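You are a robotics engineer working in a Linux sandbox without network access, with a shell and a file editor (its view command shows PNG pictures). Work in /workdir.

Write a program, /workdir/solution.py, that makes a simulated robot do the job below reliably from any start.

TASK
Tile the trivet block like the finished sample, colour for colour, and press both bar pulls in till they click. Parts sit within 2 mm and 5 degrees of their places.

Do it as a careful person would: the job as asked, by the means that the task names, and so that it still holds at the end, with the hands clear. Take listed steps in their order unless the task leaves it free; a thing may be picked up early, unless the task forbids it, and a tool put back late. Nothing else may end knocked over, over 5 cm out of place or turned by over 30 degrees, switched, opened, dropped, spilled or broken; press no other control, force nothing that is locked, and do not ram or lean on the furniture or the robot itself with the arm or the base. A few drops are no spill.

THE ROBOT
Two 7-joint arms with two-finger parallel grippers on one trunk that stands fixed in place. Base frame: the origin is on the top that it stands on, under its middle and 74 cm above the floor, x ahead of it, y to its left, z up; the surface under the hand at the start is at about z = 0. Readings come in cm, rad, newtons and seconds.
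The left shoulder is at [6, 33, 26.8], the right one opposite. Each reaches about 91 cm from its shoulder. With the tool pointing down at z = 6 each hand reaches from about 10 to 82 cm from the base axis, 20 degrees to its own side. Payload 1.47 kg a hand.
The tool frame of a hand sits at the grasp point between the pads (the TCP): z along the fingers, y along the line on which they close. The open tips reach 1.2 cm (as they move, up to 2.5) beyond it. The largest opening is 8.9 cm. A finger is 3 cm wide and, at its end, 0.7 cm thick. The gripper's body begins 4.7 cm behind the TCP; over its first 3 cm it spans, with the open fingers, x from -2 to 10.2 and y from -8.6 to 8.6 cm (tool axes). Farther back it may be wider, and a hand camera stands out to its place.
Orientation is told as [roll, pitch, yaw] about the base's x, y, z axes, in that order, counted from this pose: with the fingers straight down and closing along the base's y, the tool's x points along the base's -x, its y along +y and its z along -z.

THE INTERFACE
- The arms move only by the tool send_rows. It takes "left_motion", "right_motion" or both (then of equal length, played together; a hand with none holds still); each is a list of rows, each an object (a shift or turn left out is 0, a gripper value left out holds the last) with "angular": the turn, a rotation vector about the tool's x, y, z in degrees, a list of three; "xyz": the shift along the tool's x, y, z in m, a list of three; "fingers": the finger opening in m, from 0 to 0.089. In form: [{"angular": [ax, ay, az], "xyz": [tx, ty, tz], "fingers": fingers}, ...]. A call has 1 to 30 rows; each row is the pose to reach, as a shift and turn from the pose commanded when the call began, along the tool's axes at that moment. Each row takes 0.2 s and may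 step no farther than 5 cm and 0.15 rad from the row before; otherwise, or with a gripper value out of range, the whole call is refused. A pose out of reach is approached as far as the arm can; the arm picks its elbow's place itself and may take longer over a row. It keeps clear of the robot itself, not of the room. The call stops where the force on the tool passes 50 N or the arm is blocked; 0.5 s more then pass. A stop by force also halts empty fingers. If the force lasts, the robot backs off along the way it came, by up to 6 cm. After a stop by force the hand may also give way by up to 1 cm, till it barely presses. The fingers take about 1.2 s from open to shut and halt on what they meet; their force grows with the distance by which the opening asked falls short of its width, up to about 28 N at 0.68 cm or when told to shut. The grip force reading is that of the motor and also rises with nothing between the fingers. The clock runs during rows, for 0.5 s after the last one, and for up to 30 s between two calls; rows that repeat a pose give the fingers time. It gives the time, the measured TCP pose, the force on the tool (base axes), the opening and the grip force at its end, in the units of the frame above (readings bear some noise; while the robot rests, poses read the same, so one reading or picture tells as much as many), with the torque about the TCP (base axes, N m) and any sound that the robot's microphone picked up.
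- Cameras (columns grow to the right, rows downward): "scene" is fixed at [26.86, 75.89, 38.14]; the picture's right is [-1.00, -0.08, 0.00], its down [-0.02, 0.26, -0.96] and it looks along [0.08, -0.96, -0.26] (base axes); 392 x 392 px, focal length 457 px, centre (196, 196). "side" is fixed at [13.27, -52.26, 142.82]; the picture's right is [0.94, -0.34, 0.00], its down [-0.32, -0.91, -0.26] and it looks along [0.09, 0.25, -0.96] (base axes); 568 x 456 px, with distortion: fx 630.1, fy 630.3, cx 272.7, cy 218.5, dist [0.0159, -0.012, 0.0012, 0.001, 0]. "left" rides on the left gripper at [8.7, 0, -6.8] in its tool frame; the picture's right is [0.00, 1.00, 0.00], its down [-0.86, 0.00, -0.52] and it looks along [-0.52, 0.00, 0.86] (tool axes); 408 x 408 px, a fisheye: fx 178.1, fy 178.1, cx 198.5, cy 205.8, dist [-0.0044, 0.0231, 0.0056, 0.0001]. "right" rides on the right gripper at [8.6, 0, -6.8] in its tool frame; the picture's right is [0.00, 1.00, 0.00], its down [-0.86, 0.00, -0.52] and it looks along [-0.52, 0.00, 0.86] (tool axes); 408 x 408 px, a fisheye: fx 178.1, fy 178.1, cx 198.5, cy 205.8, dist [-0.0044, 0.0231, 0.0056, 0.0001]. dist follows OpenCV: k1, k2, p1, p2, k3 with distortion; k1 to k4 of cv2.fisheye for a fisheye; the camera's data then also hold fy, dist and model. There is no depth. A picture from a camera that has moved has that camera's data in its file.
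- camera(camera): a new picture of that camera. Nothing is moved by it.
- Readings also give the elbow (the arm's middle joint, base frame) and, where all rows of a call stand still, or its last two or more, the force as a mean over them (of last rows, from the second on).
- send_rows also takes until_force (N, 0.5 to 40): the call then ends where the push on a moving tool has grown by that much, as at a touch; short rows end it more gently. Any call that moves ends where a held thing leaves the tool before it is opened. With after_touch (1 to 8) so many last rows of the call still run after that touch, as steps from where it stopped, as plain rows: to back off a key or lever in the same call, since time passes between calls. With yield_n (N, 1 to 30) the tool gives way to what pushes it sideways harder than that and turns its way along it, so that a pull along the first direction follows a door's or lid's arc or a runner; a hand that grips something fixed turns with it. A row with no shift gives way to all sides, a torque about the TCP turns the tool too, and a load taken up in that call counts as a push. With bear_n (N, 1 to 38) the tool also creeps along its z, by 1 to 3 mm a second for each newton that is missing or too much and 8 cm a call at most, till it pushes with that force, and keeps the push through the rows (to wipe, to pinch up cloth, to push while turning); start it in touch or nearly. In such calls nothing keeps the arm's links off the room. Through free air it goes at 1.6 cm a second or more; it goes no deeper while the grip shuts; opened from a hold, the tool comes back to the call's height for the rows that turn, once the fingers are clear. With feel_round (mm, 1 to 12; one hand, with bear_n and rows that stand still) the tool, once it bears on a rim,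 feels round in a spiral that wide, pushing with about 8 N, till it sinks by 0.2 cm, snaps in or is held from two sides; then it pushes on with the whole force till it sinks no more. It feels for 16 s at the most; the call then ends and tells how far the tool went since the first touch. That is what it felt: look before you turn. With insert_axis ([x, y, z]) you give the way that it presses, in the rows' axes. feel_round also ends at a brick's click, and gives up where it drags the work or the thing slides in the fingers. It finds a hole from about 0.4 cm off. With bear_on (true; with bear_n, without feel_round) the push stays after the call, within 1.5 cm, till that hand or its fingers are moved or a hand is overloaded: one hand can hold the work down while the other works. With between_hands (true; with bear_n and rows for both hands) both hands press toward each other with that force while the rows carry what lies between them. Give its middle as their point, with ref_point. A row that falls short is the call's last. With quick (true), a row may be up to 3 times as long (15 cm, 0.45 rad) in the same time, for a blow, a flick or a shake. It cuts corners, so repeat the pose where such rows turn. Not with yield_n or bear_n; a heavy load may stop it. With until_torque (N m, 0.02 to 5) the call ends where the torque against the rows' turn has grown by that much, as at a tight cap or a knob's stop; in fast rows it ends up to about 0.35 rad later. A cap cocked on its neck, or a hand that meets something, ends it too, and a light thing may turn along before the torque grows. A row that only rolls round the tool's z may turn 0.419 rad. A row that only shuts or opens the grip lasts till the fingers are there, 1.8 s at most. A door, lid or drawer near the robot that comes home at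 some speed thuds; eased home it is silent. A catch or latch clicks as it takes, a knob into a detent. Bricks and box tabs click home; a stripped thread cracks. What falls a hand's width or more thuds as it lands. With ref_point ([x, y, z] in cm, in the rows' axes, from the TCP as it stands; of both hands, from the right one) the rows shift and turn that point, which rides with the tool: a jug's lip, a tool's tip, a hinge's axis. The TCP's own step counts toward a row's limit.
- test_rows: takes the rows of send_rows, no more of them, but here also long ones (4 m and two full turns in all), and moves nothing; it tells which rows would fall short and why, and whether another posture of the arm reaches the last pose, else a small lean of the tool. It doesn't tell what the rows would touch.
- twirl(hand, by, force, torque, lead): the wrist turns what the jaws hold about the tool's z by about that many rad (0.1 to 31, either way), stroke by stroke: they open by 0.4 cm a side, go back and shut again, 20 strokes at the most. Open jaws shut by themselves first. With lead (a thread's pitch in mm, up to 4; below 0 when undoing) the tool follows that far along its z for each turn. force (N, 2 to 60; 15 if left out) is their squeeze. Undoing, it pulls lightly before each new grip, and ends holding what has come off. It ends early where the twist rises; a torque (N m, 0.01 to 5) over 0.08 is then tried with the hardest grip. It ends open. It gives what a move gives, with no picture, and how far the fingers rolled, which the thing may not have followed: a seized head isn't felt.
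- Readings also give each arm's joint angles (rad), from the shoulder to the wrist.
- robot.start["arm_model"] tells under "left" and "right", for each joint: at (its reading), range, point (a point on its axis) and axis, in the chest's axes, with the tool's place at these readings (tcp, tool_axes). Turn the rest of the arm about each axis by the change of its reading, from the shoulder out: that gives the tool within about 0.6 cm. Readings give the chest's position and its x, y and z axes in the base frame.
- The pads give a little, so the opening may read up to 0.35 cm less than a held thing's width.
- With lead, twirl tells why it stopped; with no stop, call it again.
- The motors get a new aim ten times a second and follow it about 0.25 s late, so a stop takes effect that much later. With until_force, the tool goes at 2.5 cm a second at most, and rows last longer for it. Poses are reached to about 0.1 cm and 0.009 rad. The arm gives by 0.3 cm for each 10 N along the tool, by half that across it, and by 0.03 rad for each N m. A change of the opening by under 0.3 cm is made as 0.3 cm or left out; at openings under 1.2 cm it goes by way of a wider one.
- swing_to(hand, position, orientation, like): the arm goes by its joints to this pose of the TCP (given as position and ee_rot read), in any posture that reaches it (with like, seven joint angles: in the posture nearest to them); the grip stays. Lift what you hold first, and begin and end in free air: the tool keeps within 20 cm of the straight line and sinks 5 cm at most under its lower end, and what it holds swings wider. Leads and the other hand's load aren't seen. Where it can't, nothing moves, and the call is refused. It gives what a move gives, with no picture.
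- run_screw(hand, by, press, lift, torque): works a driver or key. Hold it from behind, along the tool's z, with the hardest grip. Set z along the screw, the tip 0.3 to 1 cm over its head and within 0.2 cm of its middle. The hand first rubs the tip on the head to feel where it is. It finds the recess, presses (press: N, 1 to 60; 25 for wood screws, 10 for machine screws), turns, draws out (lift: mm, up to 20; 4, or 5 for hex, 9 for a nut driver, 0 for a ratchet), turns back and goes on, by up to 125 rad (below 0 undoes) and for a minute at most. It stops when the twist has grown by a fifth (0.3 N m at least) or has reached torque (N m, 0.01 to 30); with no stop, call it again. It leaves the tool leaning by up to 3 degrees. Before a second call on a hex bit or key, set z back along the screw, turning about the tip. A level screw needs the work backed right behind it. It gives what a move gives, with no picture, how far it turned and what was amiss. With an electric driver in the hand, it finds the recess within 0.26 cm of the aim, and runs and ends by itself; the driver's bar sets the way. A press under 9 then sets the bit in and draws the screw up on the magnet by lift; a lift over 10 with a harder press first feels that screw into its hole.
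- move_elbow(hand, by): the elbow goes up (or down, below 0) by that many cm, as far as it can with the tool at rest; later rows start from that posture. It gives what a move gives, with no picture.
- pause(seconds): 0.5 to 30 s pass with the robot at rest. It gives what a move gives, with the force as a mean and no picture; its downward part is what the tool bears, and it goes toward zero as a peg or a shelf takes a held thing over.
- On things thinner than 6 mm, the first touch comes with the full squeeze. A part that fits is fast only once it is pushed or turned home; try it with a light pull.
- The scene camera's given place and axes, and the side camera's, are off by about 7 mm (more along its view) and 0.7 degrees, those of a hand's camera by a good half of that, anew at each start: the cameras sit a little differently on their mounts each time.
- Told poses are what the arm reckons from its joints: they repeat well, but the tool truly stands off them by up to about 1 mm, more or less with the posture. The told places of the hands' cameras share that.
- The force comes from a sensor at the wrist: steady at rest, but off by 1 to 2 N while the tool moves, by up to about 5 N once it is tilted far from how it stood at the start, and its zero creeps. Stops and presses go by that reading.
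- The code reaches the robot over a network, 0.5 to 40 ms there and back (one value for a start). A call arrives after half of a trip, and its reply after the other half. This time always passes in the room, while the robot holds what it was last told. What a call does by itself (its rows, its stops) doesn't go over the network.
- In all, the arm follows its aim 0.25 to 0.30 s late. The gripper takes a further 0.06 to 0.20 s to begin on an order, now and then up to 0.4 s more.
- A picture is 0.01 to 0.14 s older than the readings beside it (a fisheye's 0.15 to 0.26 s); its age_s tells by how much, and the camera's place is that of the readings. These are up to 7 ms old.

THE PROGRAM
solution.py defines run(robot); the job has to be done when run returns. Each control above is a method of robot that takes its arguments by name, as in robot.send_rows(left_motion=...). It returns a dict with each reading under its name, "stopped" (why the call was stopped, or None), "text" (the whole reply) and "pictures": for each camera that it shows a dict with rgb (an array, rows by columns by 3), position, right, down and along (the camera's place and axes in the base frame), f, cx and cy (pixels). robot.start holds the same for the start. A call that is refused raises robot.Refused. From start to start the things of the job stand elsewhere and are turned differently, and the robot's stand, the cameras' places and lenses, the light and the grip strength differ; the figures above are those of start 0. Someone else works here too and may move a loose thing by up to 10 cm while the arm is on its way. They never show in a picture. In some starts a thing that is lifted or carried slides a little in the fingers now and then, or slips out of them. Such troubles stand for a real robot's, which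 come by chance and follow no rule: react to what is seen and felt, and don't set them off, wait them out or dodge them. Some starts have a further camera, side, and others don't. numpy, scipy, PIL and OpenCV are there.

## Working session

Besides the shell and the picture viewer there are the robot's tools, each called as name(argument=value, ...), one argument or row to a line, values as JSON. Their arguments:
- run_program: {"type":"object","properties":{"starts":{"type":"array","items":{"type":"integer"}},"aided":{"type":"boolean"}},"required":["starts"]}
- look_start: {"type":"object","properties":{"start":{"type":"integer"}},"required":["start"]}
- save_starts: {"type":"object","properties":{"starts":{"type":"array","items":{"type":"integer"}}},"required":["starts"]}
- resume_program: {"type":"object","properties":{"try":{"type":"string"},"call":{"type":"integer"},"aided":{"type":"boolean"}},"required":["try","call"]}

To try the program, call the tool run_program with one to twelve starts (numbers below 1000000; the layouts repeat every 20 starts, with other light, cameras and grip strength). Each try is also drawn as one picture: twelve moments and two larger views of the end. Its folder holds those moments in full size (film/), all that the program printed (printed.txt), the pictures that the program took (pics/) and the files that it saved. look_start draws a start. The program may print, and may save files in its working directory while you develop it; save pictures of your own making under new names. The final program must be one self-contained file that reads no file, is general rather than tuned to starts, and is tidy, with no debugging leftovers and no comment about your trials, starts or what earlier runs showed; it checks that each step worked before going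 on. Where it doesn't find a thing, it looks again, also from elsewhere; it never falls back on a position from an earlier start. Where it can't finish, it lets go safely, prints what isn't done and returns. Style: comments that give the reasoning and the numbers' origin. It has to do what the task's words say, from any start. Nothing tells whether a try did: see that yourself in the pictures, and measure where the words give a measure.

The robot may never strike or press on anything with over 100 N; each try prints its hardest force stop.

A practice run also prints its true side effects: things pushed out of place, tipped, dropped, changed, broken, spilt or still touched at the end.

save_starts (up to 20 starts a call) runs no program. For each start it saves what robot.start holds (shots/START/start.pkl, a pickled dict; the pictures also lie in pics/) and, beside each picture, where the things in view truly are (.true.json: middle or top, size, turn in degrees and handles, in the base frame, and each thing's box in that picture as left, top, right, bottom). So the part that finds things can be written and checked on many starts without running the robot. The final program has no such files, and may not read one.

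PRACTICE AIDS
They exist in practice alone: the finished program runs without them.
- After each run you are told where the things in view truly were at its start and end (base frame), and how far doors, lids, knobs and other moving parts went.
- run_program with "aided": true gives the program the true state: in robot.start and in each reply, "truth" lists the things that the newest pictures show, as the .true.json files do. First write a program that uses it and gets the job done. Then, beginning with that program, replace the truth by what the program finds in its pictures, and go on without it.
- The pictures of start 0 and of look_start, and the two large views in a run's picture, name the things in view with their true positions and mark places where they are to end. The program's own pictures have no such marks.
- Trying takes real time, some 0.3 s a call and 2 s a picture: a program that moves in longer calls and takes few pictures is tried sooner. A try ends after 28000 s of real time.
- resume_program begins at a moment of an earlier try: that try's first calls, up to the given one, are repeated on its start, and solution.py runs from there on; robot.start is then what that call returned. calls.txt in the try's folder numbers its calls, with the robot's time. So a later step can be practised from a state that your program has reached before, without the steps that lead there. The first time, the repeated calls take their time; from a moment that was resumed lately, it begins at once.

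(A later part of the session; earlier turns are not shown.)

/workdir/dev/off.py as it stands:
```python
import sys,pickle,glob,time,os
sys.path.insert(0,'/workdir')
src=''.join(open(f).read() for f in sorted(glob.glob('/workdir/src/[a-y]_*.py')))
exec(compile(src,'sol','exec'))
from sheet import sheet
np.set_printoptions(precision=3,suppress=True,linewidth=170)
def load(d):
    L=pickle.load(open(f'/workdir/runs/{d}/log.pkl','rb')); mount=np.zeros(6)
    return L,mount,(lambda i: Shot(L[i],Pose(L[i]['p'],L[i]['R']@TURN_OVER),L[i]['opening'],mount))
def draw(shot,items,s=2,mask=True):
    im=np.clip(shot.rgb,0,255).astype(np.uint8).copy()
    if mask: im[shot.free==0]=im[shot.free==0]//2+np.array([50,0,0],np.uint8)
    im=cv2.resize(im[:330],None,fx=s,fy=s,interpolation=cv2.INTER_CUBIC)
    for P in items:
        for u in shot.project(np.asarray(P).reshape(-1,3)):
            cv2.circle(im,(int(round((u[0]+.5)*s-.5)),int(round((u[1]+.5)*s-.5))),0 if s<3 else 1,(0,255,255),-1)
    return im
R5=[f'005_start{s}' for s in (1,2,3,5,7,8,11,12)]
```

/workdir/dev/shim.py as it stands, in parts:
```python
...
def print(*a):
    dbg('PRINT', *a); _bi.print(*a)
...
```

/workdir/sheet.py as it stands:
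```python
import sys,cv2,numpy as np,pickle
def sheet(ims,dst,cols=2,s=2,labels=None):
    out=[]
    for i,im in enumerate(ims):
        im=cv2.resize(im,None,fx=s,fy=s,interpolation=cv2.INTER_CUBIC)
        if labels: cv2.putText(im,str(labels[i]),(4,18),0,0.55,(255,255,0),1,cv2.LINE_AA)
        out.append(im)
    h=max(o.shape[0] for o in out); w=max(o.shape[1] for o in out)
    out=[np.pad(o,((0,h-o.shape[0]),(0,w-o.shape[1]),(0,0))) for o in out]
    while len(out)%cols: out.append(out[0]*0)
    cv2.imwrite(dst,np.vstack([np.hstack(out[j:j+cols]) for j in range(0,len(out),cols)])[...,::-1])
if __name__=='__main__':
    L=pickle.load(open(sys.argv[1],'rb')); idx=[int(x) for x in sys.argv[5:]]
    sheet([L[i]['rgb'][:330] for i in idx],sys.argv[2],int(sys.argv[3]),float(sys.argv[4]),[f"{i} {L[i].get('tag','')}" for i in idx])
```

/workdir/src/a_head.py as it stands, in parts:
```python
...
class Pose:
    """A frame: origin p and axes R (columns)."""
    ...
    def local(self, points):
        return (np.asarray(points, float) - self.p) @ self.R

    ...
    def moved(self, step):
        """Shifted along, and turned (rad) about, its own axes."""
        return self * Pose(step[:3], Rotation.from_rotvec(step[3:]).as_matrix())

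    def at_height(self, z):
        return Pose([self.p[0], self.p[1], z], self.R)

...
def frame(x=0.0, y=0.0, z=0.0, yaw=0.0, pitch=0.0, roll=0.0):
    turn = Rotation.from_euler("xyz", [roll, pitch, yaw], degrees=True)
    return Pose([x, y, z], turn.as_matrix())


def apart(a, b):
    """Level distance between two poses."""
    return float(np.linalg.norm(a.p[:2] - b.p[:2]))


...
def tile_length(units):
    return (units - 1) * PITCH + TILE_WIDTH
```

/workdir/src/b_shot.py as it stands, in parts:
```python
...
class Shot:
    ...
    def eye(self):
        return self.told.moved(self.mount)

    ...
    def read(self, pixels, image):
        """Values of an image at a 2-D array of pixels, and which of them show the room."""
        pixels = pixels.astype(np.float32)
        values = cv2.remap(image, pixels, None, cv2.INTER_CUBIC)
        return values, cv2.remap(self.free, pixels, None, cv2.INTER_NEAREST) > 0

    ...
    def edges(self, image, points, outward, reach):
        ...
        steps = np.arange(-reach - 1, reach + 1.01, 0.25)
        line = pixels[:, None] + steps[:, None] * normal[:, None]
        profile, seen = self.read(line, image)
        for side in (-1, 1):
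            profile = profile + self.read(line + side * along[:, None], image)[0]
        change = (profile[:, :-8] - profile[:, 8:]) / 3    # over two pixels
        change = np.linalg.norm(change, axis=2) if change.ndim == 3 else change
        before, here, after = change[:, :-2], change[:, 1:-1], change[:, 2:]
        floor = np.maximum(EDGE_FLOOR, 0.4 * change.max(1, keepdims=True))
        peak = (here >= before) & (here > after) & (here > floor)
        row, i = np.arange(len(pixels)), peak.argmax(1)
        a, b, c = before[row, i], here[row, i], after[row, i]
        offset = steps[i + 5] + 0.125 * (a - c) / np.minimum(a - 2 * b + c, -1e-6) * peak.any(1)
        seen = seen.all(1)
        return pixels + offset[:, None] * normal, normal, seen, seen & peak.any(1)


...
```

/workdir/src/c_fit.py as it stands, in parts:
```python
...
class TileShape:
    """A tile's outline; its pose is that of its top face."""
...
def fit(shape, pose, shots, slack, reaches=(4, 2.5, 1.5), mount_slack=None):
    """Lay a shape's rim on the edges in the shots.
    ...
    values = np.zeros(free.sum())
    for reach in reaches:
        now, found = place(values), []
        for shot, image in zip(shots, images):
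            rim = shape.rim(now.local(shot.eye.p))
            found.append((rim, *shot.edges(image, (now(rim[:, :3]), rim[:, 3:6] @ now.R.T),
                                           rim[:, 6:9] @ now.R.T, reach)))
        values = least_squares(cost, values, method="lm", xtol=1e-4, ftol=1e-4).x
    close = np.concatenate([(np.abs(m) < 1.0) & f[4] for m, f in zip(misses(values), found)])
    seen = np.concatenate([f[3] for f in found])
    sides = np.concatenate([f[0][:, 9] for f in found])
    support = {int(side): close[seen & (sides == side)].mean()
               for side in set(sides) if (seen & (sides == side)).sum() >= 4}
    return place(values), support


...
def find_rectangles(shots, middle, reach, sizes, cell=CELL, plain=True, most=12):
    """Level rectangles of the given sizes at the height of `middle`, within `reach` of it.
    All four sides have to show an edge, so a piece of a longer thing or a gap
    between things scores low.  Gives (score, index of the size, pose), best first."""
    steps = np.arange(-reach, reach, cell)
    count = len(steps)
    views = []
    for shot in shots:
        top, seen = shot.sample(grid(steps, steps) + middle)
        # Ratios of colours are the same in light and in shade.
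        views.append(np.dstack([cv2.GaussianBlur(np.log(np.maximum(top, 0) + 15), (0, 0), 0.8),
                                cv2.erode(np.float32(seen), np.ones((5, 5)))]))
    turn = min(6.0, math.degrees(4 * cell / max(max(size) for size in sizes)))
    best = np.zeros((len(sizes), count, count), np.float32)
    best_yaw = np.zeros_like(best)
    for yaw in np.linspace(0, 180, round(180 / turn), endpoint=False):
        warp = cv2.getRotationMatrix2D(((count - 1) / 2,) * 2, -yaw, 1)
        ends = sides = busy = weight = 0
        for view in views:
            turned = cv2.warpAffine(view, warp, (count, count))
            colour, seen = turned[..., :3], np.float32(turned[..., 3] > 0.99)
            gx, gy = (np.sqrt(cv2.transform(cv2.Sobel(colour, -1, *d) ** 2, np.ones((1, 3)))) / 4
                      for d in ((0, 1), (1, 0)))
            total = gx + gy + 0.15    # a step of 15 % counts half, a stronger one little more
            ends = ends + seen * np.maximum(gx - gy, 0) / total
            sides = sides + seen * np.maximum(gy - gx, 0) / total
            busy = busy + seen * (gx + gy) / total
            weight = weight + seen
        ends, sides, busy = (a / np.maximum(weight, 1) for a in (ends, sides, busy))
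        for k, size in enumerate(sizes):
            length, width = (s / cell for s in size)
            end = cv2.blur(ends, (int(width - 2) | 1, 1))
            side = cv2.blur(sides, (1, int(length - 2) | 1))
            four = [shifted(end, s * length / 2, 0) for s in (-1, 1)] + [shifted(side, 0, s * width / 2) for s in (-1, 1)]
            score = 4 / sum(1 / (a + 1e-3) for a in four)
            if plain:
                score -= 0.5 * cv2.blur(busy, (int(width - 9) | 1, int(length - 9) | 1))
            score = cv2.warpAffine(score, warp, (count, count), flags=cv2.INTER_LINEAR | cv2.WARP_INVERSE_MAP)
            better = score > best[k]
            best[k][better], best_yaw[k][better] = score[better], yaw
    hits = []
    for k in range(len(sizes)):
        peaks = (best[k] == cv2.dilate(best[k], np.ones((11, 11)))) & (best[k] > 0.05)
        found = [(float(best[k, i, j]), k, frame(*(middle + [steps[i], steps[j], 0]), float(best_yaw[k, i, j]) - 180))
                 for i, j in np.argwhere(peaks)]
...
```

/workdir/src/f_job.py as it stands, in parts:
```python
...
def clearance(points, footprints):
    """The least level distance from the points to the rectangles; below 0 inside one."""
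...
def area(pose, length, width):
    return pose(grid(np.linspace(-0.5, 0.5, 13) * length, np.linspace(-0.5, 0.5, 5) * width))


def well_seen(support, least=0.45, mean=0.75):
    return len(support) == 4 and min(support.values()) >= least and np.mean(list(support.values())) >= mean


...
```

run_program(
  starts=[2,4,7,15],
  aided=true,
)

```text
start 2: the program ran to its end; ended at 63 s after 40 calls; force stops 0; side effects: none; picture: runs/007_start2/film.png
truly, at the start (base frame, cm): trivet block middle [27.0, -20.1, 2.6], turned -90.0 degrees; long tile middle [23.9, -44.1, 1.4], turned -89.0 degrees; square tile middle [23.9, -53.5, 1.4], turned -90.0 degrees; long tile middle [24.1, 3.9, 1.4], turned -92.0 degrees; square tile middle [24.2, 13.3, 1.4], turned -90.0 degrees; medium tile middle [29.4, -42.8, 1.4], turned -92.0 degrees; short tile middle [29.4, -52.2, 1.4], turned -91.0 degrees; medium tile middle [29.6, 2.6, 1.4], turned -88.0 degrees; short tile middle [29.6, 12.0, 1.4], turned -90.0 degrees; medium tile middle [34.9, -42.8, 1.4], turned -88.0 degrees; short tile middle [34.9, -52.2, 1.4], turned -92.0 degrees; medium tile middle [35.1, 2.6, 1.4], turned -89.0 degrees; short tile middle [35.1, 12.0, 1.4], turned -91.0 degrees; medium tile middle [40.4, -42.9, 1.4], turned -88.0 degrees; short tile middle [40.4, -52.3, 1.4], turned -91.0 degrees; medium tile middle [40.6, 2.5, 1.4], turned -92.0 degrees
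truly, at the end (base frame, cm): trivet block middle [27.0, -20.1, 2.6], turned -90.0 degrees; long tile middle [23.9, -44.1, 1.4], turned -89.0 degrees; square tile middle [23.9, -53.5, 1.4], turned -90.0 degrees; long tile middle [24.1, 3.9, 1.4], turned -92.0 degrees; square tile middle [24.2, 13.3, 1.4], turned -90.0 degrees; medium tile middle [31.1, -40.3, 1.4], turned -93.0 degrees; short tile middle [29.4, -52.2, 1.4], turned -91.0 degrees; medium tile middle [29.6, 2.6, 1.4], turned -88.0 degrees; short tile middle [29.7, 12.0, 1.4], turned -90.0 degrees; medium tile middle [34.9, -42.8, 1.4], turned -88.0 degrees; short tile middle [34.9, -52.2, 1.4], turned -92.0 degrees; medium tile middle [35.1, 2.6, 1.4], turned -89.0 degrees; short tile middle [35.1, 12.0, 1.4], turned -91.0 degrees; medium tile middle [40.4, -42.9, 1.4], turned -88.0 degrees; short tile middle [40.4, -52.3, 1.4], turned -91.0 degrees; medium tile middle [40.6, 2.5, 1.4], turned -92.0 degrees
the 3-unit tile of row 1: the fingers did not get down beside it
Traceback (most recent call last):
  File "solution.py", line 1055, in run
    try: (globals().get('experiment') or _run)(_Proxy(robot))
         ~~~~~~~~~~~~~~~~~~~~~~~~~~~~~~~~~~~~~^^^^^^^^^^^^^^^
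  File "solution.py", line 998, in run
    job.do()
    ~~~~~~^^
  File "solution.py", line 993, in do
    self.lay(pocket)
    ~~~~~~~~^^^^^^^^
  File "solution.py", line 1049, in new
    note(self, *a, **k); return old(self, *a, **k)
                                ~~~^^^^^^^^^^^^^^^
  File "solution.py", line 976, in lay
    self.search(tile)
    ~~~~~~~~~~~^^^^^^
  File "solution.py", line 911, in search
    raise GiveUp("search not written")
<run_path>.GiveUp: search not written

start 4: the program ran to its end; ended at 418 s after 275 calls; force stops 0; side effects: none; picture: runs/007_start4/film.png
truly, at the start (base frame, cm): trivet block middle [27.5, -22.0, 2.6], turned -90.0 degrees; long tile middle [24.5, -46.0, 1.4], turned -89.0 degrees; square tile middle [24.5, -55.4, 1.4], turned -90.0 degrees; long tile middle [24.5, 2.0, 1.4], turned -92.0 degrees; square tile middle [24.5, 11.4, 1.4], turned -90.0 degrees; medium tile middle [30.0, -44.7, 1.4], turned -92.0 degrees; short tile middle [30.0, -54.1, 1.4], turned -91.0 degrees; medium tile middle [30.0, 0.7, 1.4], turned -88.0 degrees; short tile middle [30.0, 10.1, 1.4], turned -90.0 degrees; medium tile middle [35.5, -44.7, 1.4], turned -88.0 degrees; short tile middle [35.5, -54.1, 1.4], turned -92.0 degrees; medium tile middle [35.5, 0.7, 1.4], turned -89.0 degrees; short tile middle [35.5, 10.1, 1.4], turned -91.0 degrees; medium tile middle [41.0, -44.7, 1.4], turned -88.0 degrees; short tile middle [41.0, -54.1, 1.4], turned -91.0 degrees; medium tile middle [41.0, 0.7, 1.4], turned -92.0 degrees
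truly, at the end (base frame, cm): trivet block middle [27.5, -22.0, 2.6], turned -90.0 degrees; long tile middle [25.0, -22.0, 4.4], turned -90.0 degrees; square tile middle [27.5, -12.9, 4.4], turned -90.0 degrees; long tile middle [30.1, -16.8, 4.4], turned -90.0 degrees; square tile middle [30.1, -23.3, 4.4], turned -88.0 degrees; medium tile middle [22.3, -15.5, 4.4], turned -90.0 degrees; short tile middle [27.5, -29.8, 4.4], turned -90.0 degrees; medium tile middle [27.5, -18.1, 4.4], turned -90.0 degrees; short tile middle [22.3, -22.0, 4.4], turned -90.0 degrees; medium tile middle [35.5, -44.7, 1.4], turned -88.0 degrees; short tile middle [24.9, -29.8, 4.4], turned -90.0 degrees; medium tile middle [32.7, -20.7, 4.4], turned -90.0 degrees; short tile middle [27.5, -24.6, 4.4], turned -90.0 degrees; medium tile middle [32.7, -28.5, 4.4], turned -90.0 degrees; short tile middle [32.7, -14.2, 4.4], turned -90.0 degrees; medium tile middle [22.3, -28.4, 4.4], turned -90.0 degrees
Traceback (most recent call last):
  File "solution.py", line 1055, in run
    try: (globals().get('experiment') or _run)(_Proxy(robot))
         ~~~~~~~~~~~~~~~~~~~~~~~~~~~~~~~~~~~~~^^^^^^^^^^^^^^^
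  File "solution.py", line 998, in run
    job.do()
    ~~~~~~^^
  File "solution.py", line 993, in do
    self.lay(pocket)
    ~~~~~~~~^^^^^^^^
  File "solution.py", line 1049, in new
    note(self, *a, **k); return old(self, *a, **k)
                                ~~~^^^^^^^^^^^^^^^
  File "solution.py", line 976, in lay
    self.search(tile)
    ~~~~~~~~~~~^^^^^^
  File "solution.py", line 911, in search
    raise GiveUp("search not written")
<run_path>.GiveUp: search not written

start 7: the program ran to its end; ended at 444 s after 282 calls; force stops 0; side effects: none; picture: runs/007_start7/film.png
truly, at the start (base frame, cm): trivet block middle [27.5, -22.0, 2.6], turned -90.0 degrees; long tile middle [24.5, -46.0, 1.4], turned -89.0 degrees; square tile middle [24.5, -55.4, 1.4], turned -90.0 degrees; long tile middle [24.5, 2.0, 1.4], turned -92.0 degrees; square tile middle [24.5, 11.4, 1.4], turned -90.0 degrees; medium tile middle [30.0, -44.7, 1.4], turned -92.0 degrees; short tile middle [30.0, -54.1, 1.4], turned -91.0 degrees; medium tile middle [30.0, 0.7, 1.4], turned -88.0 degrees; short tile middle [30.0, 10.1, 1.4], turned -90.0 degrees; medium tile middle [35.5, -44.7, 1.4], turned -88.0 degrees; short tile middle [35.5, -54.1, 1.4], turned -92.0 degrees; medium tile middle [35.5, 0.7, 1.4], turned -89.0 degrees; short tile middle [35.5, 10.1, 1.4], turned -91.0 degrees; medium tile middle [41.0, -44.7, 1.4], turned -88.0 degrees; short tile middle [41.0, -54.1, 1.4], turned -91.0 degrees; medium tile middle [41.0, 0.7, 1.4], turned -92.0 degrees
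truly, at the end (base frame, cm): trivet block middle [27.5, -22.0, 2.6], turned -90.0 degrees; long tile middle [24.9, -22.0, 4.4], turned -90.0 degrees; square tile middle [27.5, -12.9, 4.4], turned -90.0 degrees; long tile middle [30.1, -16.8, 4.4], turned -91.0 degrees; square tile middle [30.2, -23.3, 4.4], turned -90.0 degrees; medium tile middle [22.3, -15.5, 4.4], turned -90.0 degrees; short tile middle [24.9, -14.2, 4.4], turned -90.0 degrees; medium tile middle [27.5, -18.1, 4.4], turned -90.0 degrees; short tile middle [22.3, -22.0, 4.4], turned -90.0 degrees; medium tile middle [30.1, -28.5, 4.4], turned -90.0 degrees; short tile middle [24.9, -29.8, 4.4], turned -89.0 degrees; medium tile middle [32.7, -20.7, 4.4], turned -90.0 degrees; short tile middle [32.7, -14.2, 4.4], turned -90.0 degrees; medium tile middle [32.8, -28.5, 4.4], turned -90.0 degrees; short tile middle [27.5, -24.6, 4.4], turned -90.0 degrees; medium tile middle [22.3, -28.5, 4.4], turned -90.0 degrees

start 15: the program ran to its end; ended at 64 s after 44 calls; force stops 0; side effects: none; picture: runs/007_start15/film.png
truly, at the start (base frame, cm): trivet block middle [27.7, -20.6, 2.6], turned -91.0 degrees; long tile middle [24.4, -44.5, 1.4], turned -90.0 degrees; square tile middle [24.3, -53.9, 1.4], turned -91.0 degrees; long tile middle [25.0, 3.5, 1.4], turned -93.0 degrees; square tile middle [25.2, 12.9, 1.4], turned -91.0 degrees; medium tile middle [29.9, -43.3, 1.4], turned -93.0 degrees; short tile middle [29.8, -52.7, 1.4], turned -92.0 degrees; medium tile middle [30.5, 2.1, 1.4], turned -89.0 degrees; short tile middle [30.6, 11.5, 1.4], turned -91.0 degrees; medium tile middle [35.4, -43.4, 1.4], turned -89.0 degrees; short tile middle [35.3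, -52.8, 1.4], turned -93.0 degrees; medium tile middle [36.0, 2.0, 1.4], turned -90.0 degrees; short tile middle [36.1, 11.4, 1.4], turned -92.0 degrees; medium tile middle [40.9, -43.4, 1.4], turned -89.0 degrees; short tile middle [40.8, -52.8, 1.4], turned -92.0 degrees; medium tile middle [41.5, 2.0, 1.4], turned -93.0 degrees
truly, at the end (base frame, cm): trivet block middle [27.7, -20.6, 2.6], turned -91.0 degrees; long tile middle [24.4, -44.5, 1.4], turned -90.0 degrees; square tile middle [24.3, -53.9, 1.4], turned -91.0 degrees; long tile middle [25.0, 3.5, 1.4], turned -93.0 degrees; square tile middle [25.2, 12.9, 1.4], turned -91.0 degrees; medium tile middle [29.9, -43.3, 1.4], turned -93.0 degrees; short tile middle [29.8, -52.7, 1.4], turned -92.0 degrees; medium tile middle [30.5, 2.1, 1.4], turned -89.0 degrees; short tile middle [30.6, 11.5, 1.4], turned -91.0 degrees; medium tile middle [35.4, -43.4, 1.4], turned -89.0 degrees; short tile middle [35.3, -52.8, 1.4], turned -93.0 degrees; medium tile middle [36.0, 2.0, 1.4], turned -90.0 degrees; short tile middle [36.1, 11.4, 1.4], turned -92.0 degrees; medium tile middle [40.9, -43.4, 1.4], turned -89.0 degrees; short tile middle [40.8, -52.8, 1.4], turned -92.0 degrees; medium tile middle [41.5, 2.0, 1.4], turned -93.0 degrees
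Traceback (most recent call last):
  File "solution.py", line 1055, in run
    try: (globals().get('experiment') or _run)(_Proxy(robot))
         ~~~~~~~~~~~~~~~~~~~~~~~~~~~~~~~~~~~~~^^^^^^^^^^^^^^^
  File "solution.py", line 998, in run
    job.do()
    ~~~~~~^^
  File "solution.py", line 991, in do
    self.take_stock()
    ~~~~~~~~~~~~~~~^^
  File "solution.py", line 853, in take_stock
    raise Setback("the loose tiles do not match the sample")
<run_path>.Setback: the loose tiles do not match the sample
```

```bash
cd /workdir && grep -v '^ *File\|^    \|Trace' runs/007_start2/dbg.txt | cut -c1-230; echo; grep -v '^ *File\|^    \|Trace' runs/007_start15/dbg.txt | cut -c1-230; echo;  head -32 runs/007_start7/dbg.txt | cut -c1-230; grep -h 'PRINT\|raised\|mend\|STOP\|END' runs/007_start{4,7}/dbg.txt | cut -c1-200; tail -32 runs/007_start4/dbg.txt | head -10 | cut -c1-200
```

```text
  27.2 block ([ 27.   -20.01   3.86] y-90.2 t0.0) [ 0.34  0.64  0.2   0.27 -0.34 -0.36] [3, 2, 3, 2, 4, 2, 1, 3, 2, 2, 4, 1, 3, 2, 3, 3] [([27.0, -20.1, 2.6], -90.0)]
  37.8 sample ([ 55.73 -21.19   9.43] y-89.6 t49.7)
  49.8 match True 16 [0.07 0.2  0.15 0.23 0.12 0.22 0.14 0.14 0.18 0.07 0.25 0.18 0.19 0.38 0.08 0.06]
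  49.8 --- the 3-unit tile of row 1 [50. 61. 91.] [46. 51. 67.] ([ 29.33 -42.7    1.86] y-92.0 t0.0) call 34
  57.9    sight True 15 ([ 29.45 -42.76   1.86] y-92.3 t0.0) err [ 0.05  0.04 -0.04] dyaw -0.3 tilt 0
  61.5    pick raised Setback('the fingers did not get down beside it')
  61.5 PRINT the 3-unit tile of row 1: the fingers did not get down beside it
  63.4    sight False 16 ([ 29.45 -42.76   1.86] y-92.3 t0.0) err [-1.65 -2.46 -0.04] dyaw 0.7 tilt 0
<run_path>.GiveUp: search not written

  63.4 END calls 40 pics 17 cpu 5.30

  26.8 block ([ 27.75 -20.51   3.84] y-90.6 t0.0) [-0.03 -0.07 -1.31 -0.09 -0.15  0.1 ] [3, 2, 3, 2, 4, 2, 1, 3, 2, 2, 4, 1, 3, 2, 3, 3] [([27.7, -20.6, 2.6], -91.0)]
  37.5 sample ([ 55.34 -19.64   9.49] y-86.7 t50.0)
  49.4 match False 15 None
  64.2 match False 15 None
<run_path>.Setback: the loose tiles do not match the sample

  64.2 END calls 44 pics 20 cpu 9.51

  27.3 block ([ 27.54 -21.95   3.85] y-89.8 t0.0) [ 0.14 -0.2  -0.79  0.15  0.14 -0.05] [3, 2, 3, 2, 4, 2, 1, 3, 2, 2, 4, 1, 3, 2, 3, 3] [([27.5, -22.0, 2.6], -90.0)]
  38.1 sample ([ 54.92 -23.38   9.47] y-89.2 t49.8)
  50.0 match True 16 [0.14 0.1  0.11 0.23 0.18 0.23 0.16 0.08 0.1  0.03 0.11 0.13 0.26 0.28 0.05 0.07]
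  50.0 --- the 3-unit tile of row 1 [47. 55. 87.] [49. 53. 69.] ([ 29.98 -44.63   1.85] y-91.6 t0.0) call 34
  58.0    sight True 15 ([ 29.99 -44.69   1.85] y-91.8 t0.0) err [-0.01  0.01 -0.05] dyaw 0.2 tilt 0
  63.3    pick ([ 0.04  0.   -2.08] y0.0 t0.0) 2.20 err [ 0.06  0.02 -0.04] dyaw 0.2 tilt 0
  68.5    held 16 ([ 0.13  0.04 -2.06] y0.0 t1.4) err [ 0.05 -0.04 -0.05] dyaw -0.0 tilt 0 prior err [ 0.01  0.05 -0.07] dyaw -0.0 tilt 0
  68.5    blockcheck [ 0.01 -0.02] -0.12
  74.3    let_go ([ 22.34 -15.36   6.95] y-90.0 t0.2) over block 3.10 [-0.3, -0.4, 0.3]
  81.9    sight True 17 ([ 22.27 -15.43   4.85] y-90.6 t0.0) err [-0.03  0.07 -0.05] dyaw -0.6 tilt 0
  81.9 laid -0.01 True [-0.04 -0.05  0.  ]
  81.9 --- the 2-unit tile of row 1 [168. 150. 136.] [194. 167. 129.] ([30.02 10.12  1.85] y-89.8 t0.0) call 51
  84.5    sight True 18 ([29.99 10.11  1.85] y-90.0 t0.0) err [-0.01  0.01 -0.05] dyaw -0.0 tilt 0
  89.4    pick ([-0.02  0.   -2.03] y0.0 t0.0) 2.20 err [ 0.    0.03 -0.02] dyaw 0.6 tilt 0
  94.8    held 19 ([-0.11  0.   -2.11] y0.0 t1.8) err [0.02 0.07 0.11] dyaw 0.2 tilt 0 prior err [ 0.02 -0.01  0.19] dyaw 0.2 tilt 0
  94.8    blockcheck [-0.03 -0.01] -0.03
  98.5    let_go ([ 22.33 -22.01   7.13] y-89.8 t0.3) over block 3.28 [0.1, -0.2, 0.6]
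 106.0    sight True 20 ([ 22.35 -22.01   4.85] y-89.8 t0.0) err [ 0.05 -0.01 -0.05] dyaw 0.2 tilt 0
 106.0 laid 0.00 True [0.05 0.02 0.  ]
 106.0 --- the 3-unit tile of row 1 [94. 88. 94.] [102.  89.  78.] ([40.99  0.73  1.85] y-92.0 t0.0) call 66
 108.6    sight True 21 ([41.    0.72  1.85] y-91.8 t0.0) err [ 0.    0.02 -0.05] dyaw 0.2 tilt 0
 113.5    pick ([-0.02  0.   -2.05] y0.0 t0.0) 2.20 err [ 0.02  0.01 -0.05] dyaw 0.1 tilt 0
 119.5    held 22 ([ 0.02  0.03 -2.07] y-0.0 t0.7) err [ 0.08 -0.06 -0.06] dyaw -0.5 tilt 1 prior err [ 0.05 -0.02 -0.04] dyaw -0.5 tilt 1
 119.5    blockcheck [-0.01  0.01] -0.21
 124.5    let_go ([ 22.33 -28.46   6.93] y-90.0 t0.3) over block 3.08 [-0.6, -0.2, 0.9]
 131.8    sight True 23 ([ 22.29 -28.44   4.85] y-89.8 t0.0) err [-0.01  0.06 -0.05] dyaw 0.2 tilt 0
 131.8 laid -0.01 True [-0.02 -0.07  0.  ]
 131.8 --- the 1-unit tile of row 3 [177. 161. 150.] [167. 142. 110.] ([ 24.51 -55.38   1.85] y179.7 t0.0) call 82
 134.2    sight True 24 ([ 24.48 -55.39   1.85] y-89.8 t0.0) err [-0.02  0.01 -0.05] dyaw 0.2 tilt 0
 139.2    pick ([-0.03  0.   -2.07] y0.0 t0.0) 2.20 err [-0.    0.   -0.05] dyaw -0.0 tilt 0
 145.1    held 25 ([ 0.03 -0.   -2.1 ] y-0.0 t1.1) err [-0.01 -0.05 -0.13] dyaw -0.0 tilt 0 prior err [-0.01  0.01 -0.1 ] dyaw -0.0 tilt 0
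 145.1    blockcheck [ 0.   -0.04] 0.11
 418.1 END calls 275 pics 61 cpu 6.58
 444.2 END calls 282 pics 63 cpu 6.65
 393.1 laid -0.01 True [-0.03  0.01  0.  ]
 393.1 --- the 1-unit tile of row 4 [93. 92. 90.] [107. 100.  82.] ([24.47 11.38  1.83] y-179.7 t0.0) call 258
 395.6    sight True 57 ([24.45 11.4   1.83] y-89.8 t0.0) err [-0.05 -0.   -0.07] dyaw 0.2 tilt 0
 400.2    pick ([ 0.08  0.   -2.06] y0.0 t0.0) 2.20 err [-0.01 -0.04 -0.09] dyaw 0.3 tilt 0
 405.6    held 58 ([ 0.11 -0.   -2.1 ] y-0.0 t1.2) err [-0.06 -0.1  -0.15] dyaw -0.3 tilt 0 prior err [-0.06 -0.07 -0.11] dyaw -0.3 tilt 0
 405.6    blockcheck [0.02 0.01] 0.02
 408.6    let_go ([ 30.2  -23.26   7.41] y-89.8 t0.2) over block 3.58 [0.1, -0.4, 0.2]
 416.0    sight True 59 ([ 30.08 -23.29   4.83] y-88.3 t0.0) err [-0.02  0.01 -0.07] dyaw -0.3 tilt 0
 416.0 laid 0.00 True [-0.04 -0.03  0.  ]
 416.0 --- the 3-unit tile of row 4 [50. 53. 71.] [44. 49. 59.] ([ 35.52 -44.64   1.83] y-87.9 t0.0) call 273
```

```bash
cd /workdir && cat >> dev/off.py <<'E'
def load2(d):
    L,mount,S=load(d); mount[:]=L[-1]['mount']; return L,mount,S
NAME={'square tile':1,'short tile':2,'medium tile':3,'long tile':4}
def tiles_true(l): return [(NAME[t['name']],frame(*t['centre'][:2],t['centre'][2]+.5,t['yaw']),t) for t in l['reply']['truth'] or [] if t['name'] in NAME]
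def rs(sup): return {k:round(float(v),2) for k,v in sup.items()}
E
cat > dev/o9.py <<'E'
from off import *
L,mount,S=load2('007_start15'); print([(i,l['tag']) for i,l in enumerate(L)])
SZ=[(tile_length(n),2.2) for n in (1,2,3,4)]
ims=[]
for i in (11,12,13,14):
    s=S(i); H=find_rectangles([s],s.eye.at_height(1.85).p,17,SZ)
    for n,p,t in tiles_true(L[i]):
        if apart(p,s.eye)<15:
            h=[h for h in H if h[1]==n-1 and apart(h[2],p)<.6]
            f,sup=fit(TileShape(tile_length(n)),h[0][2] if h else p,[s],(0.3, 0.3, 0, 0, 0, 4), (2.5, 1.5))
            if not h or not well_seen(sup): print(i,n,p.p,round(h[0][0],2) if h else None,rs(sup))
    ims.append(draw(s,[],2,False)[:,100:716])
L,mount,S=load2('007_start4'); s=S(60); f,sup=fit(TileShape(7.4),frame(35.52,-44.64,1.83,-87.9),[s],(0.3, 0.3, 0, 0, 0, 3), (5, 2.5, 1.5)); print(f.p,rs(sup))
ims.append(draw(s,[f(TileShape(7.4).top[:,:3])],4,False)[100:760,480:1096])
ims.append(draw(S(9),[],2,False)[:,100:716])
sheet(ims,'/workdir/v/a.png',3,1)
E
cd dev && python3 o9.py
```

```text
[(0, 'calibrate/find_block'), (1, 'calibrate'), (2, 'calibrate'), (3, 'calibrate'), (4, 'calibrate'), (5, 'calibrate'), (6, 'calibrate'), (7, 'read_sample'), (8, 'read_sample'), (9, 'read_sample'), (10, 'read_sample'), (11, 'take_stock'), (12, 'take_stock'), (13, 'take_stock'), (14, 'take_stock'), (15, 'take_stock'), (16, 'take_stock'), (17, 'take_stock'), (18, 'take_stock'), (19, 'take_stock')]
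11 2 [ 35.3 -52.8   1.9] 0.58 {0: 1.0, 1: 0.14, 2: 1.0, 3: 1.0}
12 4 [ 24.4 -44.5   1.9] None {0: 0.71, 2: 1.0, 3: 1.0}
12 3 [ 29.9 -43.3   1.9] None {0: 1.0, 2: 1.0, 3: 1.0}
12 3 [ 35.4 -43.4   1.9] None {0: 1.0, 2: 1.0, 3: 1.0}
12 3 [ 40.9 -43.4   1.9] None {0: 1.0, 2: 1.0, 3: 1.0}
[ 35.489 -44.807   1.83 ] {0: 0.0, 1: 1.0, 2: 1.0, 3: 1.0}
```

View /workdir/v/a.png

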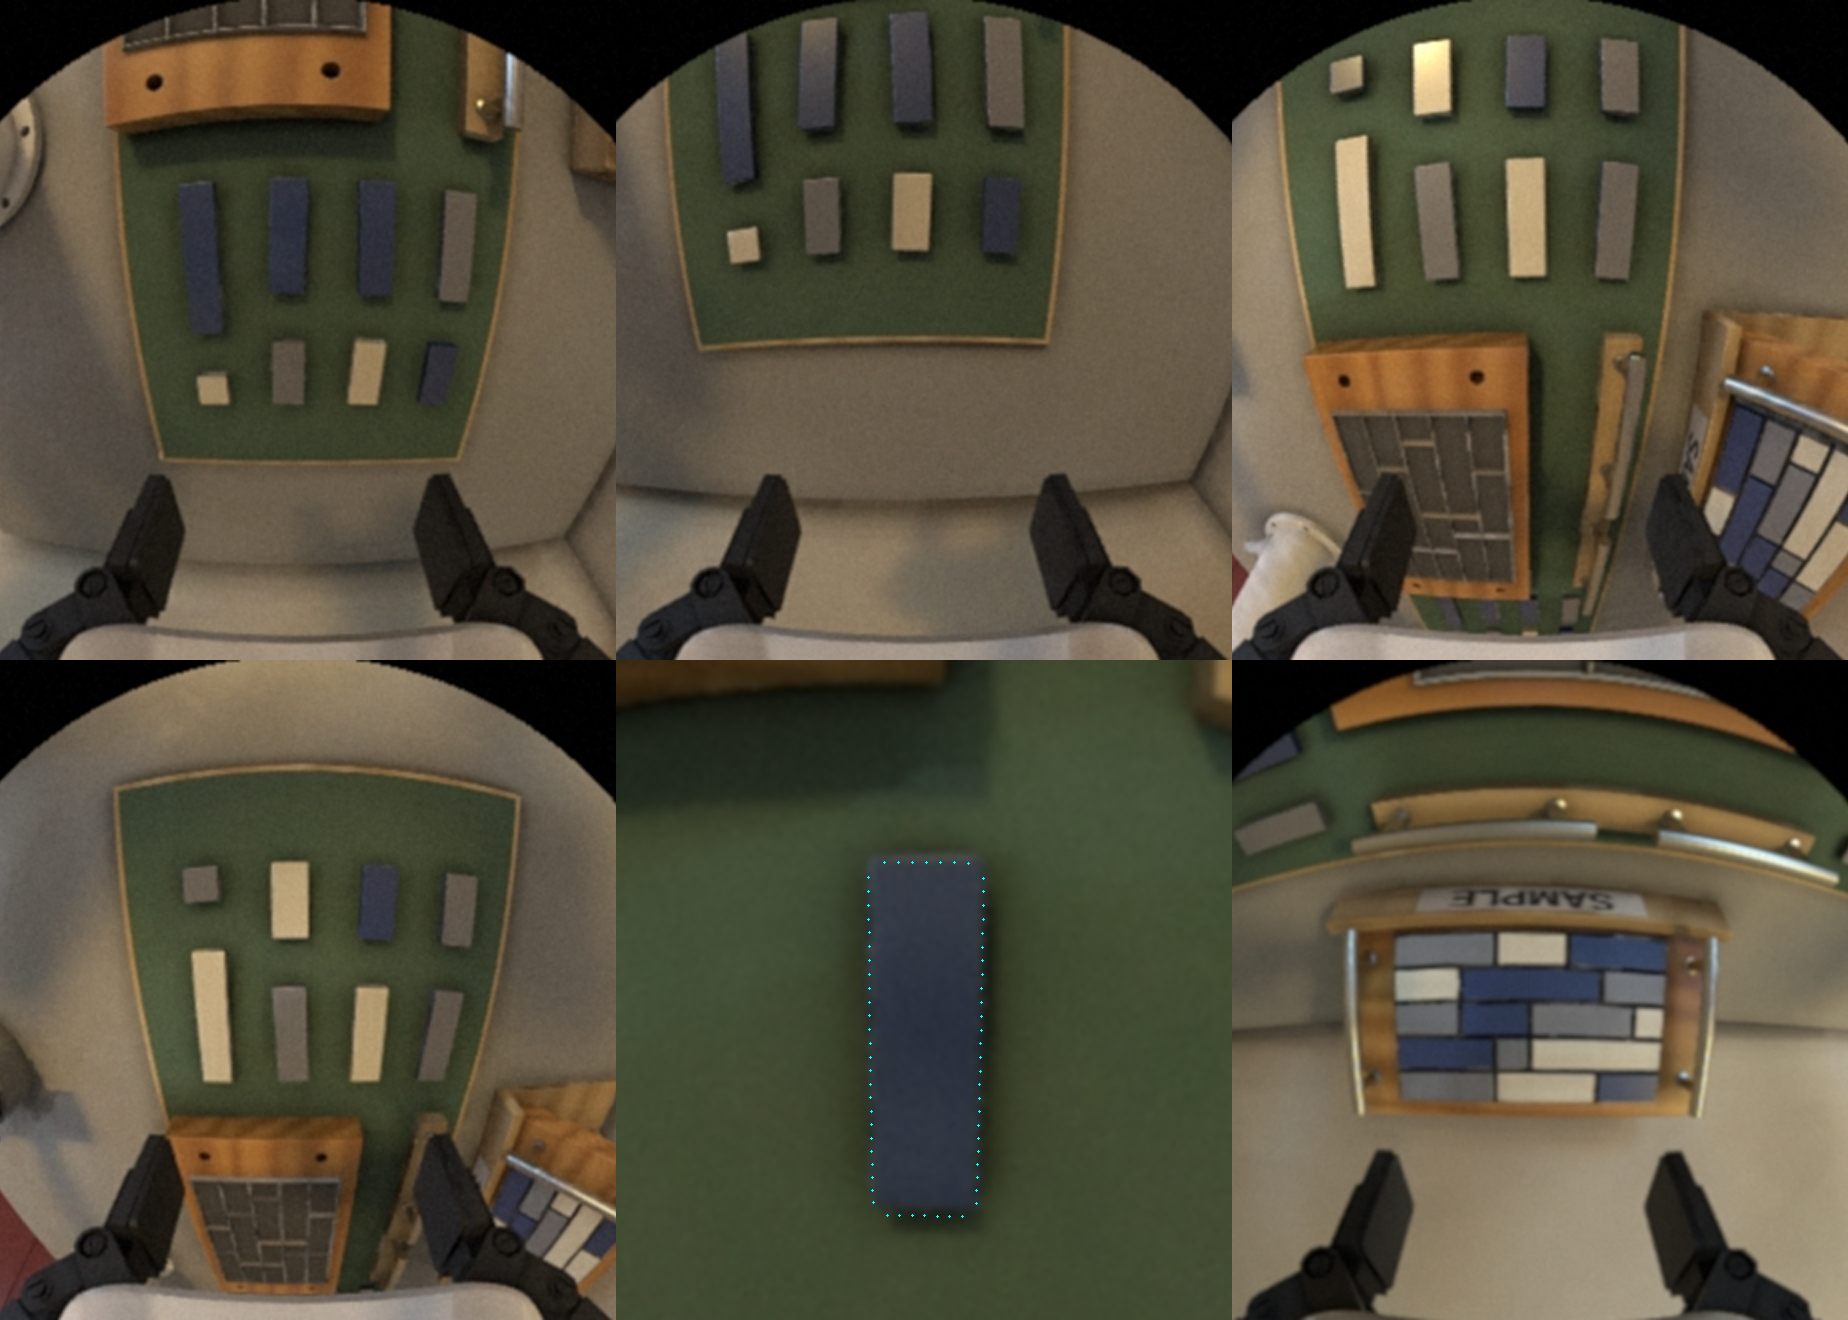

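```bash
cd /workdir && sed -i 's/np.maximum(EDGE_FLOOR, 0.4 \* change.max/np.maximum(EDGE_FLOOR, EDGE_SHARE * change.max/; s/^EDGE_FLOOR = 7.0 .*/&\nEDGE_SHARE = 0.4\nCLOSE = 1.0/' src/b_shot.py && sed -i 's/np.abs(m) < 1.0/np.abs(m) < CLOSE/' src/c_fit.py && cat > dev/o10.py <<'E'
import off
from off import *
D=[]
for d in ('007_start4','007_start7','007_start15','007_start2'):
    L,mount,S=load2(d)
    for i,l in enumerate(L):
        if l['tag'] in('lay/sight','take_stock'):
            s=S(i)
            for n,p,t in tiles_true(l):
                if apart(p,s.eye)<(1 if 'sight' in l['tag'] else 10): D.append((l['tag']+('S' if p.p[2]>3 else ''),s,n,p.at_height(p.p[2]-.05)))
rng=np.random.default_rng(0); off_=rng.normal(0,.06,(len(D),2))
for share,close in ((.4,1),(.6,1),(.8,1),(.99,1),(.6,1.4),(.8,1.4)):
    off.EDGE_SHARE=share; off.CLOSE=close; E={}
    for (tag,s,n,p),o in zip(D,off_):
        f,sup=fit(TileShape(tile_length(n)),p.moved([*o,0,0,0,0]),[s],(0.3, 0.3, 0, 0, 0, 3), (5, 2.5, 1.5) if 'sight' in tag else (2.5,1.5))
        E.setdefault(tag,[]).append([*p.local(f.p)[:2],min(sup.values()),well_seen(sup)])
    print(share,close,' | '.join('%s n%d m%s sd%s max%s sup%.2f bad%d'%(k[-6:],len(v),np.mean(v,0)[:2].round(2),np.std(v,0)[:2].round(3),np.abs(v).max(0)[:2].round(2),np.mean(v,0)[2],len(v)-np.sum(v,0)[3]) for k,v in E.items()))
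off.EDGE_SHARE=.4; off.CLOSE=1
L,mount,S=load2('007_start15'); SZ=[(tile_length(n),2.2) for n in (1,2,3,4)]; hits=[]
for i in (11,12,13,14):
    s=S(i)
    for sc,k,p in find_rectangles([s],s.eye.at_height(1.85).p,17,SZ):
        f,sup=fit(TileShape(SZ[k][0]),p,[s],(0.3, 0.3, 0, 0, 0, 4), (2.5, 1.5))
        if sc>.12 and well_seen(sup): hits.append((round(sc+np.mean(list(sup.values())),2),i,k+1,f.p[:2].round(1).tolist()))
print(sorted(hits,reverse=True))
E
cd dev && python3 o10.py | sed 's/np.float64//g'
```

```text
0.4 1 _stock n66 m[-0.04 -0.01] sd[0.061 0.041] max[0.2  0.12] sup0.94 bad5 | /sight n31 m[ 0.01 -0.01] sd[0.03  0.021] max[0.11 0.07] sup0.95 bad1 | sightS n29 m[-0. -0.] sd[0.042 0.041] max[0.1  0.09] sup0.90 bad1
0.6 1 _stock n66 m[-0.05 -0.01] sd[0.052 0.042] max[0.17 0.12] sup0.97 bad3 | /sight n31 m[ 0.   -0.01] sd[0.028 0.021] max[0.08 0.07] sup0.99 bad0 | sightS n29 m[-0.01 -0.01] sd[0.042 0.05 ] max[0.1  0.13] sup0.88 bad3
0.8 1 _stock n66 m[-0.05 -0.01] sd[0.052 0.042] max[0.17 0.12] sup0.98 bad3 | /sight n31 m[ 0.   -0.01] sd[0.028 0.021] max[0.08 0.07] sup0.99 bad0 | sightS n29 m[-0.02 -0.01] sd[0.078 0.05 ] max[0.37 0.15] sup0.78 bad7
0.99 1 _stock n66 m[-0.05 -0.01] sd[0.052 0.042] max[0.17 0.12] sup0.98 bad3 | /sight n31 m[ 0.   -0.01] sd[0.028 0.021] max[0.08 0.07] sup0.99 bad0 | sightS n29 m[-0.02 -0.01] sd[0.078 0.056] max[0.37 0.15] sup0.76 bad6
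0.6 1.4 _stock n66 m[-0.05 -0.01] sd[0.052 0.042] max[0.17 0.12] sup1.00 bad3 | /sight n31 m[ 0.   -0.01] sd[0.028 0.021] max[0.08 0.07] sup1.00 bad0 | sightS n29 m[-0.01 -0.01] sd[0.042 0.05 ] max[0.1  0.13] sup0.92 bad2
0.8 1.4 _stock n66 m[-0.05 -0.01] sd[0.052 0.042] max[0.17 0.12] sup1.00 bad3 | /sight n31 m[ 0.   -0.01] sd[0.028 0.021] max[0.08 0.07] sup1.00 bad0 | sightS n29 m[-0.02 -0.01] sd[0.078 0.05 ] max[0.37 0.15] sup0.84 bad3
[((1.72), 13, 3, [36.0, 2.1]), ((1.7), 14, 2, [30.6, 11.6]), ((1.69), 13, 4, [25.0, 3.5]), ((1.69), 12, 2, [35.3, -52.7]), ((1.66), 13, 2, [30.6, 11.5]), ((1.66), 12, 1, [24.3, -53.9]), ((1.65), 14, 3, [36.0, 2.2]), ((1.64), 14, 4, [25.0, 3.6]), ((1.61), 13, 3, [41.5, 2.0]), ((1.6), 13, 3, [30.5, 2.1]), ((1.59), 11, 1, [24.3, -53.8]), ((1.58), 13, 2, [41.6, 11.4]), ((1.57), 14, 1, [25.1, 12.9]), ((1.57), 12, 2, [29.8, -52.6]), ((1.56), 11, 3, [40.9, -43.3]), ((1.54), 14, 3, [30.5, 2.2]), ((1.54), 14, 2, [41.6, 11.4]), ((1.52), 14, 3, [41.5, 2.1]), ((1.51), 13, 2, [36.1, 11.4]), ((1.49), 11, 2, [29.8, -52.6]), ((1.35), 11, 3, [35.5, -43.2]), ((1.33), 14, 2, [36.1, 11.5]), ((1.33), 13, 4, [36.0, 3.3]), ((1.33), 11, 3, [29.9, -43.2]), ((1.29), 13, 4, [41.6, 3.3]), ((1.25), 12, 2, [40.8, -52.8]), ((1.21), 12, 3, [35.4, -51.4]), ((1.21), 11, 3, [35.4, -51.4]), ((1.19), 13, 4, [30.5, 3.4]), ((1.19), 11, 3, [29.9, -51.3]), ((1.18), 14, 4, [41.6, 3.3]), ((1.18), 12, 3, [29.9, -51.3]), ((1.17), 11, 2, [40.9, -52.7]), ((1.11), 11, 4, [24.4, -44.6]), ((1.08), 13, 3, [30.6, 10.2]), ((1.05), 13, 2, [26.3, -8.7]), ((1.03), 12, 3, [40.9, -51.5]), ((1.0), 14, 3, [41.6, 10.2]), ((0.98), 14, 3, [36.1, 10.2]), ((0.91), 11, 3, [40.9, -51.4])]
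```

```bash
cd /workdir && sed -i 's/^EDGE_SHARE = 0.4/EDGE_SHARE = 0.5/; s/^CLOSE = 1.0/CLOSE = 1.4\nPB, PC, PT, PP = 0.8, 1.0, 0.15, 0.5/' src/b_shot.py && python3 - <<'E'
s=open('/workdir/src/c_fit.py').read()
s=s.replace('''        views.append(np.dstack([cv2.GaussianBlur(np.log(np.maximum(top, 0) + 15), (0, 0), 0.8),
''','''        top = np.log(cv2.GaussianBlur(np.maximum(top, 0), (0, 0), PB) + 15)
        light = top.mean(2, keepdims=True)
        views.append(np.dstack([light + PC * (top - light),
''').replace("gx + gy + 0.15 ","gx + gy + PT ").replace("score -= 0.5 *","score -= PP *")
open('/workdir/src/c_fit.py','w').write(s)
E
cat > dev/o11.py <<'E'
import off
from off import *
SZ=[(tile_length(n),2.2) for n in (1,2,3,4)]
D=[]
for d,idx in (('007_start15',(11,12,13)),('007_start7',(11,12,14)),('007_start2',(11,)),('007_start4',(11,))):
    L,mount,S=load2(d)
    for i in idx: D.append((S(i),tiles_true(L[i]),Pose(*L[i]['block'])))
for P in ((.8,1,.15,.5),(1.3,1,.15,.5),(1.3,2,.15,.5),(1.3,2,.3,.5),(1.3,3,.3,.5),(1.8,2.5,.25,.5),(1.3,2.5,.25,1)):
    off.PB,off.PC,off.PT,off.PP=P; tr=[];ov=[];fa=[]
    for s,T,b in D:
        H=find_rectangles([s],s.eye.at_height(1.85).p,15,SZ)
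        for n,p,t in T:
            if apart(p,s.eye)<9.5 or (apart(p,s.eye)<13 and p.p[1]<s.eye.p[1]):
                h=max([h[0] for h in H if h[1]==n-1 and apart(h[2],p)<.6],default=0); tr.append(h)
                ov.append(h-max([g[0] for g in H if not(g[1]==n-1 and apart(g[2],p)<.6) and clearance(area(g[2],*SZ[g[1]]),[(p,tile_length(n),2.2)])<-.4],default=0))
        fa.append(max([g[0] for g in H if clearance(area(g[2],*SZ[g[1]]),[(p,tile_length(n),2.2) for n,p,t in T]+[(b,30,16),(frame(41,11,0,90),4.8,2.2)])>-.4],default=0))
    print(P,len(tr),'true',np.sort(tr)[:4],'margin',np.sort(ov)[:3],'false',np.round(fa,2))
E
cd dev && python3 o11.py
```

```text
(0.8, 1, 0.15, 0.5) 43 true [0.266 0.293 0.295 0.296] margin [0.123 0.128 0.129] false [0.   0.07 0.22 0.   0.06 0.08 0.09 0.07]
(1.3, 1, 0.15, 0.5) 43 true [0.289 0.313 0.313 0.314] margin [0.104 0.116 0.118] false [0.09 0.1  0.23 0.05 0.09 0.1  0.1  0.09]
(1.3, 2, 0.15, 0.5) 43 true [0.35  0.373 0.374 0.394] margin [0.13  0.136 0.141] false [0.07 0.08 0.24 0.   0.07 0.09 0.09 0.08]
(1.3, 2, 0.3, 0.5) 43 true [0.289 0.308 0.308 0.322] margin [0.105 0.112 0.114] false [0.06 0.08 0.22 0.   0.07 0.08 0.07 0.06]
(1.3, 3, 0.3, 0.5) 43 true [0.339 0.351 0.363 0.368] margin [0.116 0.119 0.123] false [0.   0.06 0.23 0.   0.06 0.07 0.07 0.06]
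(1.8, 2.5, 0.25, 0.5) 43 true [0.326 0.341 0.346 0.347] margin [0.093 0.098 0.102] false [0.06 0.08 0.23 0.06 0.08 0.09 0.08 0.08]
(1.3, 2.5, 0.25, 1) 43 true [0.25  0.265 0.279 0.295] margin [0.157 0.161 0.163] false [0.   0.   0.07 0.   0.   0.   0.   0.  ]
```

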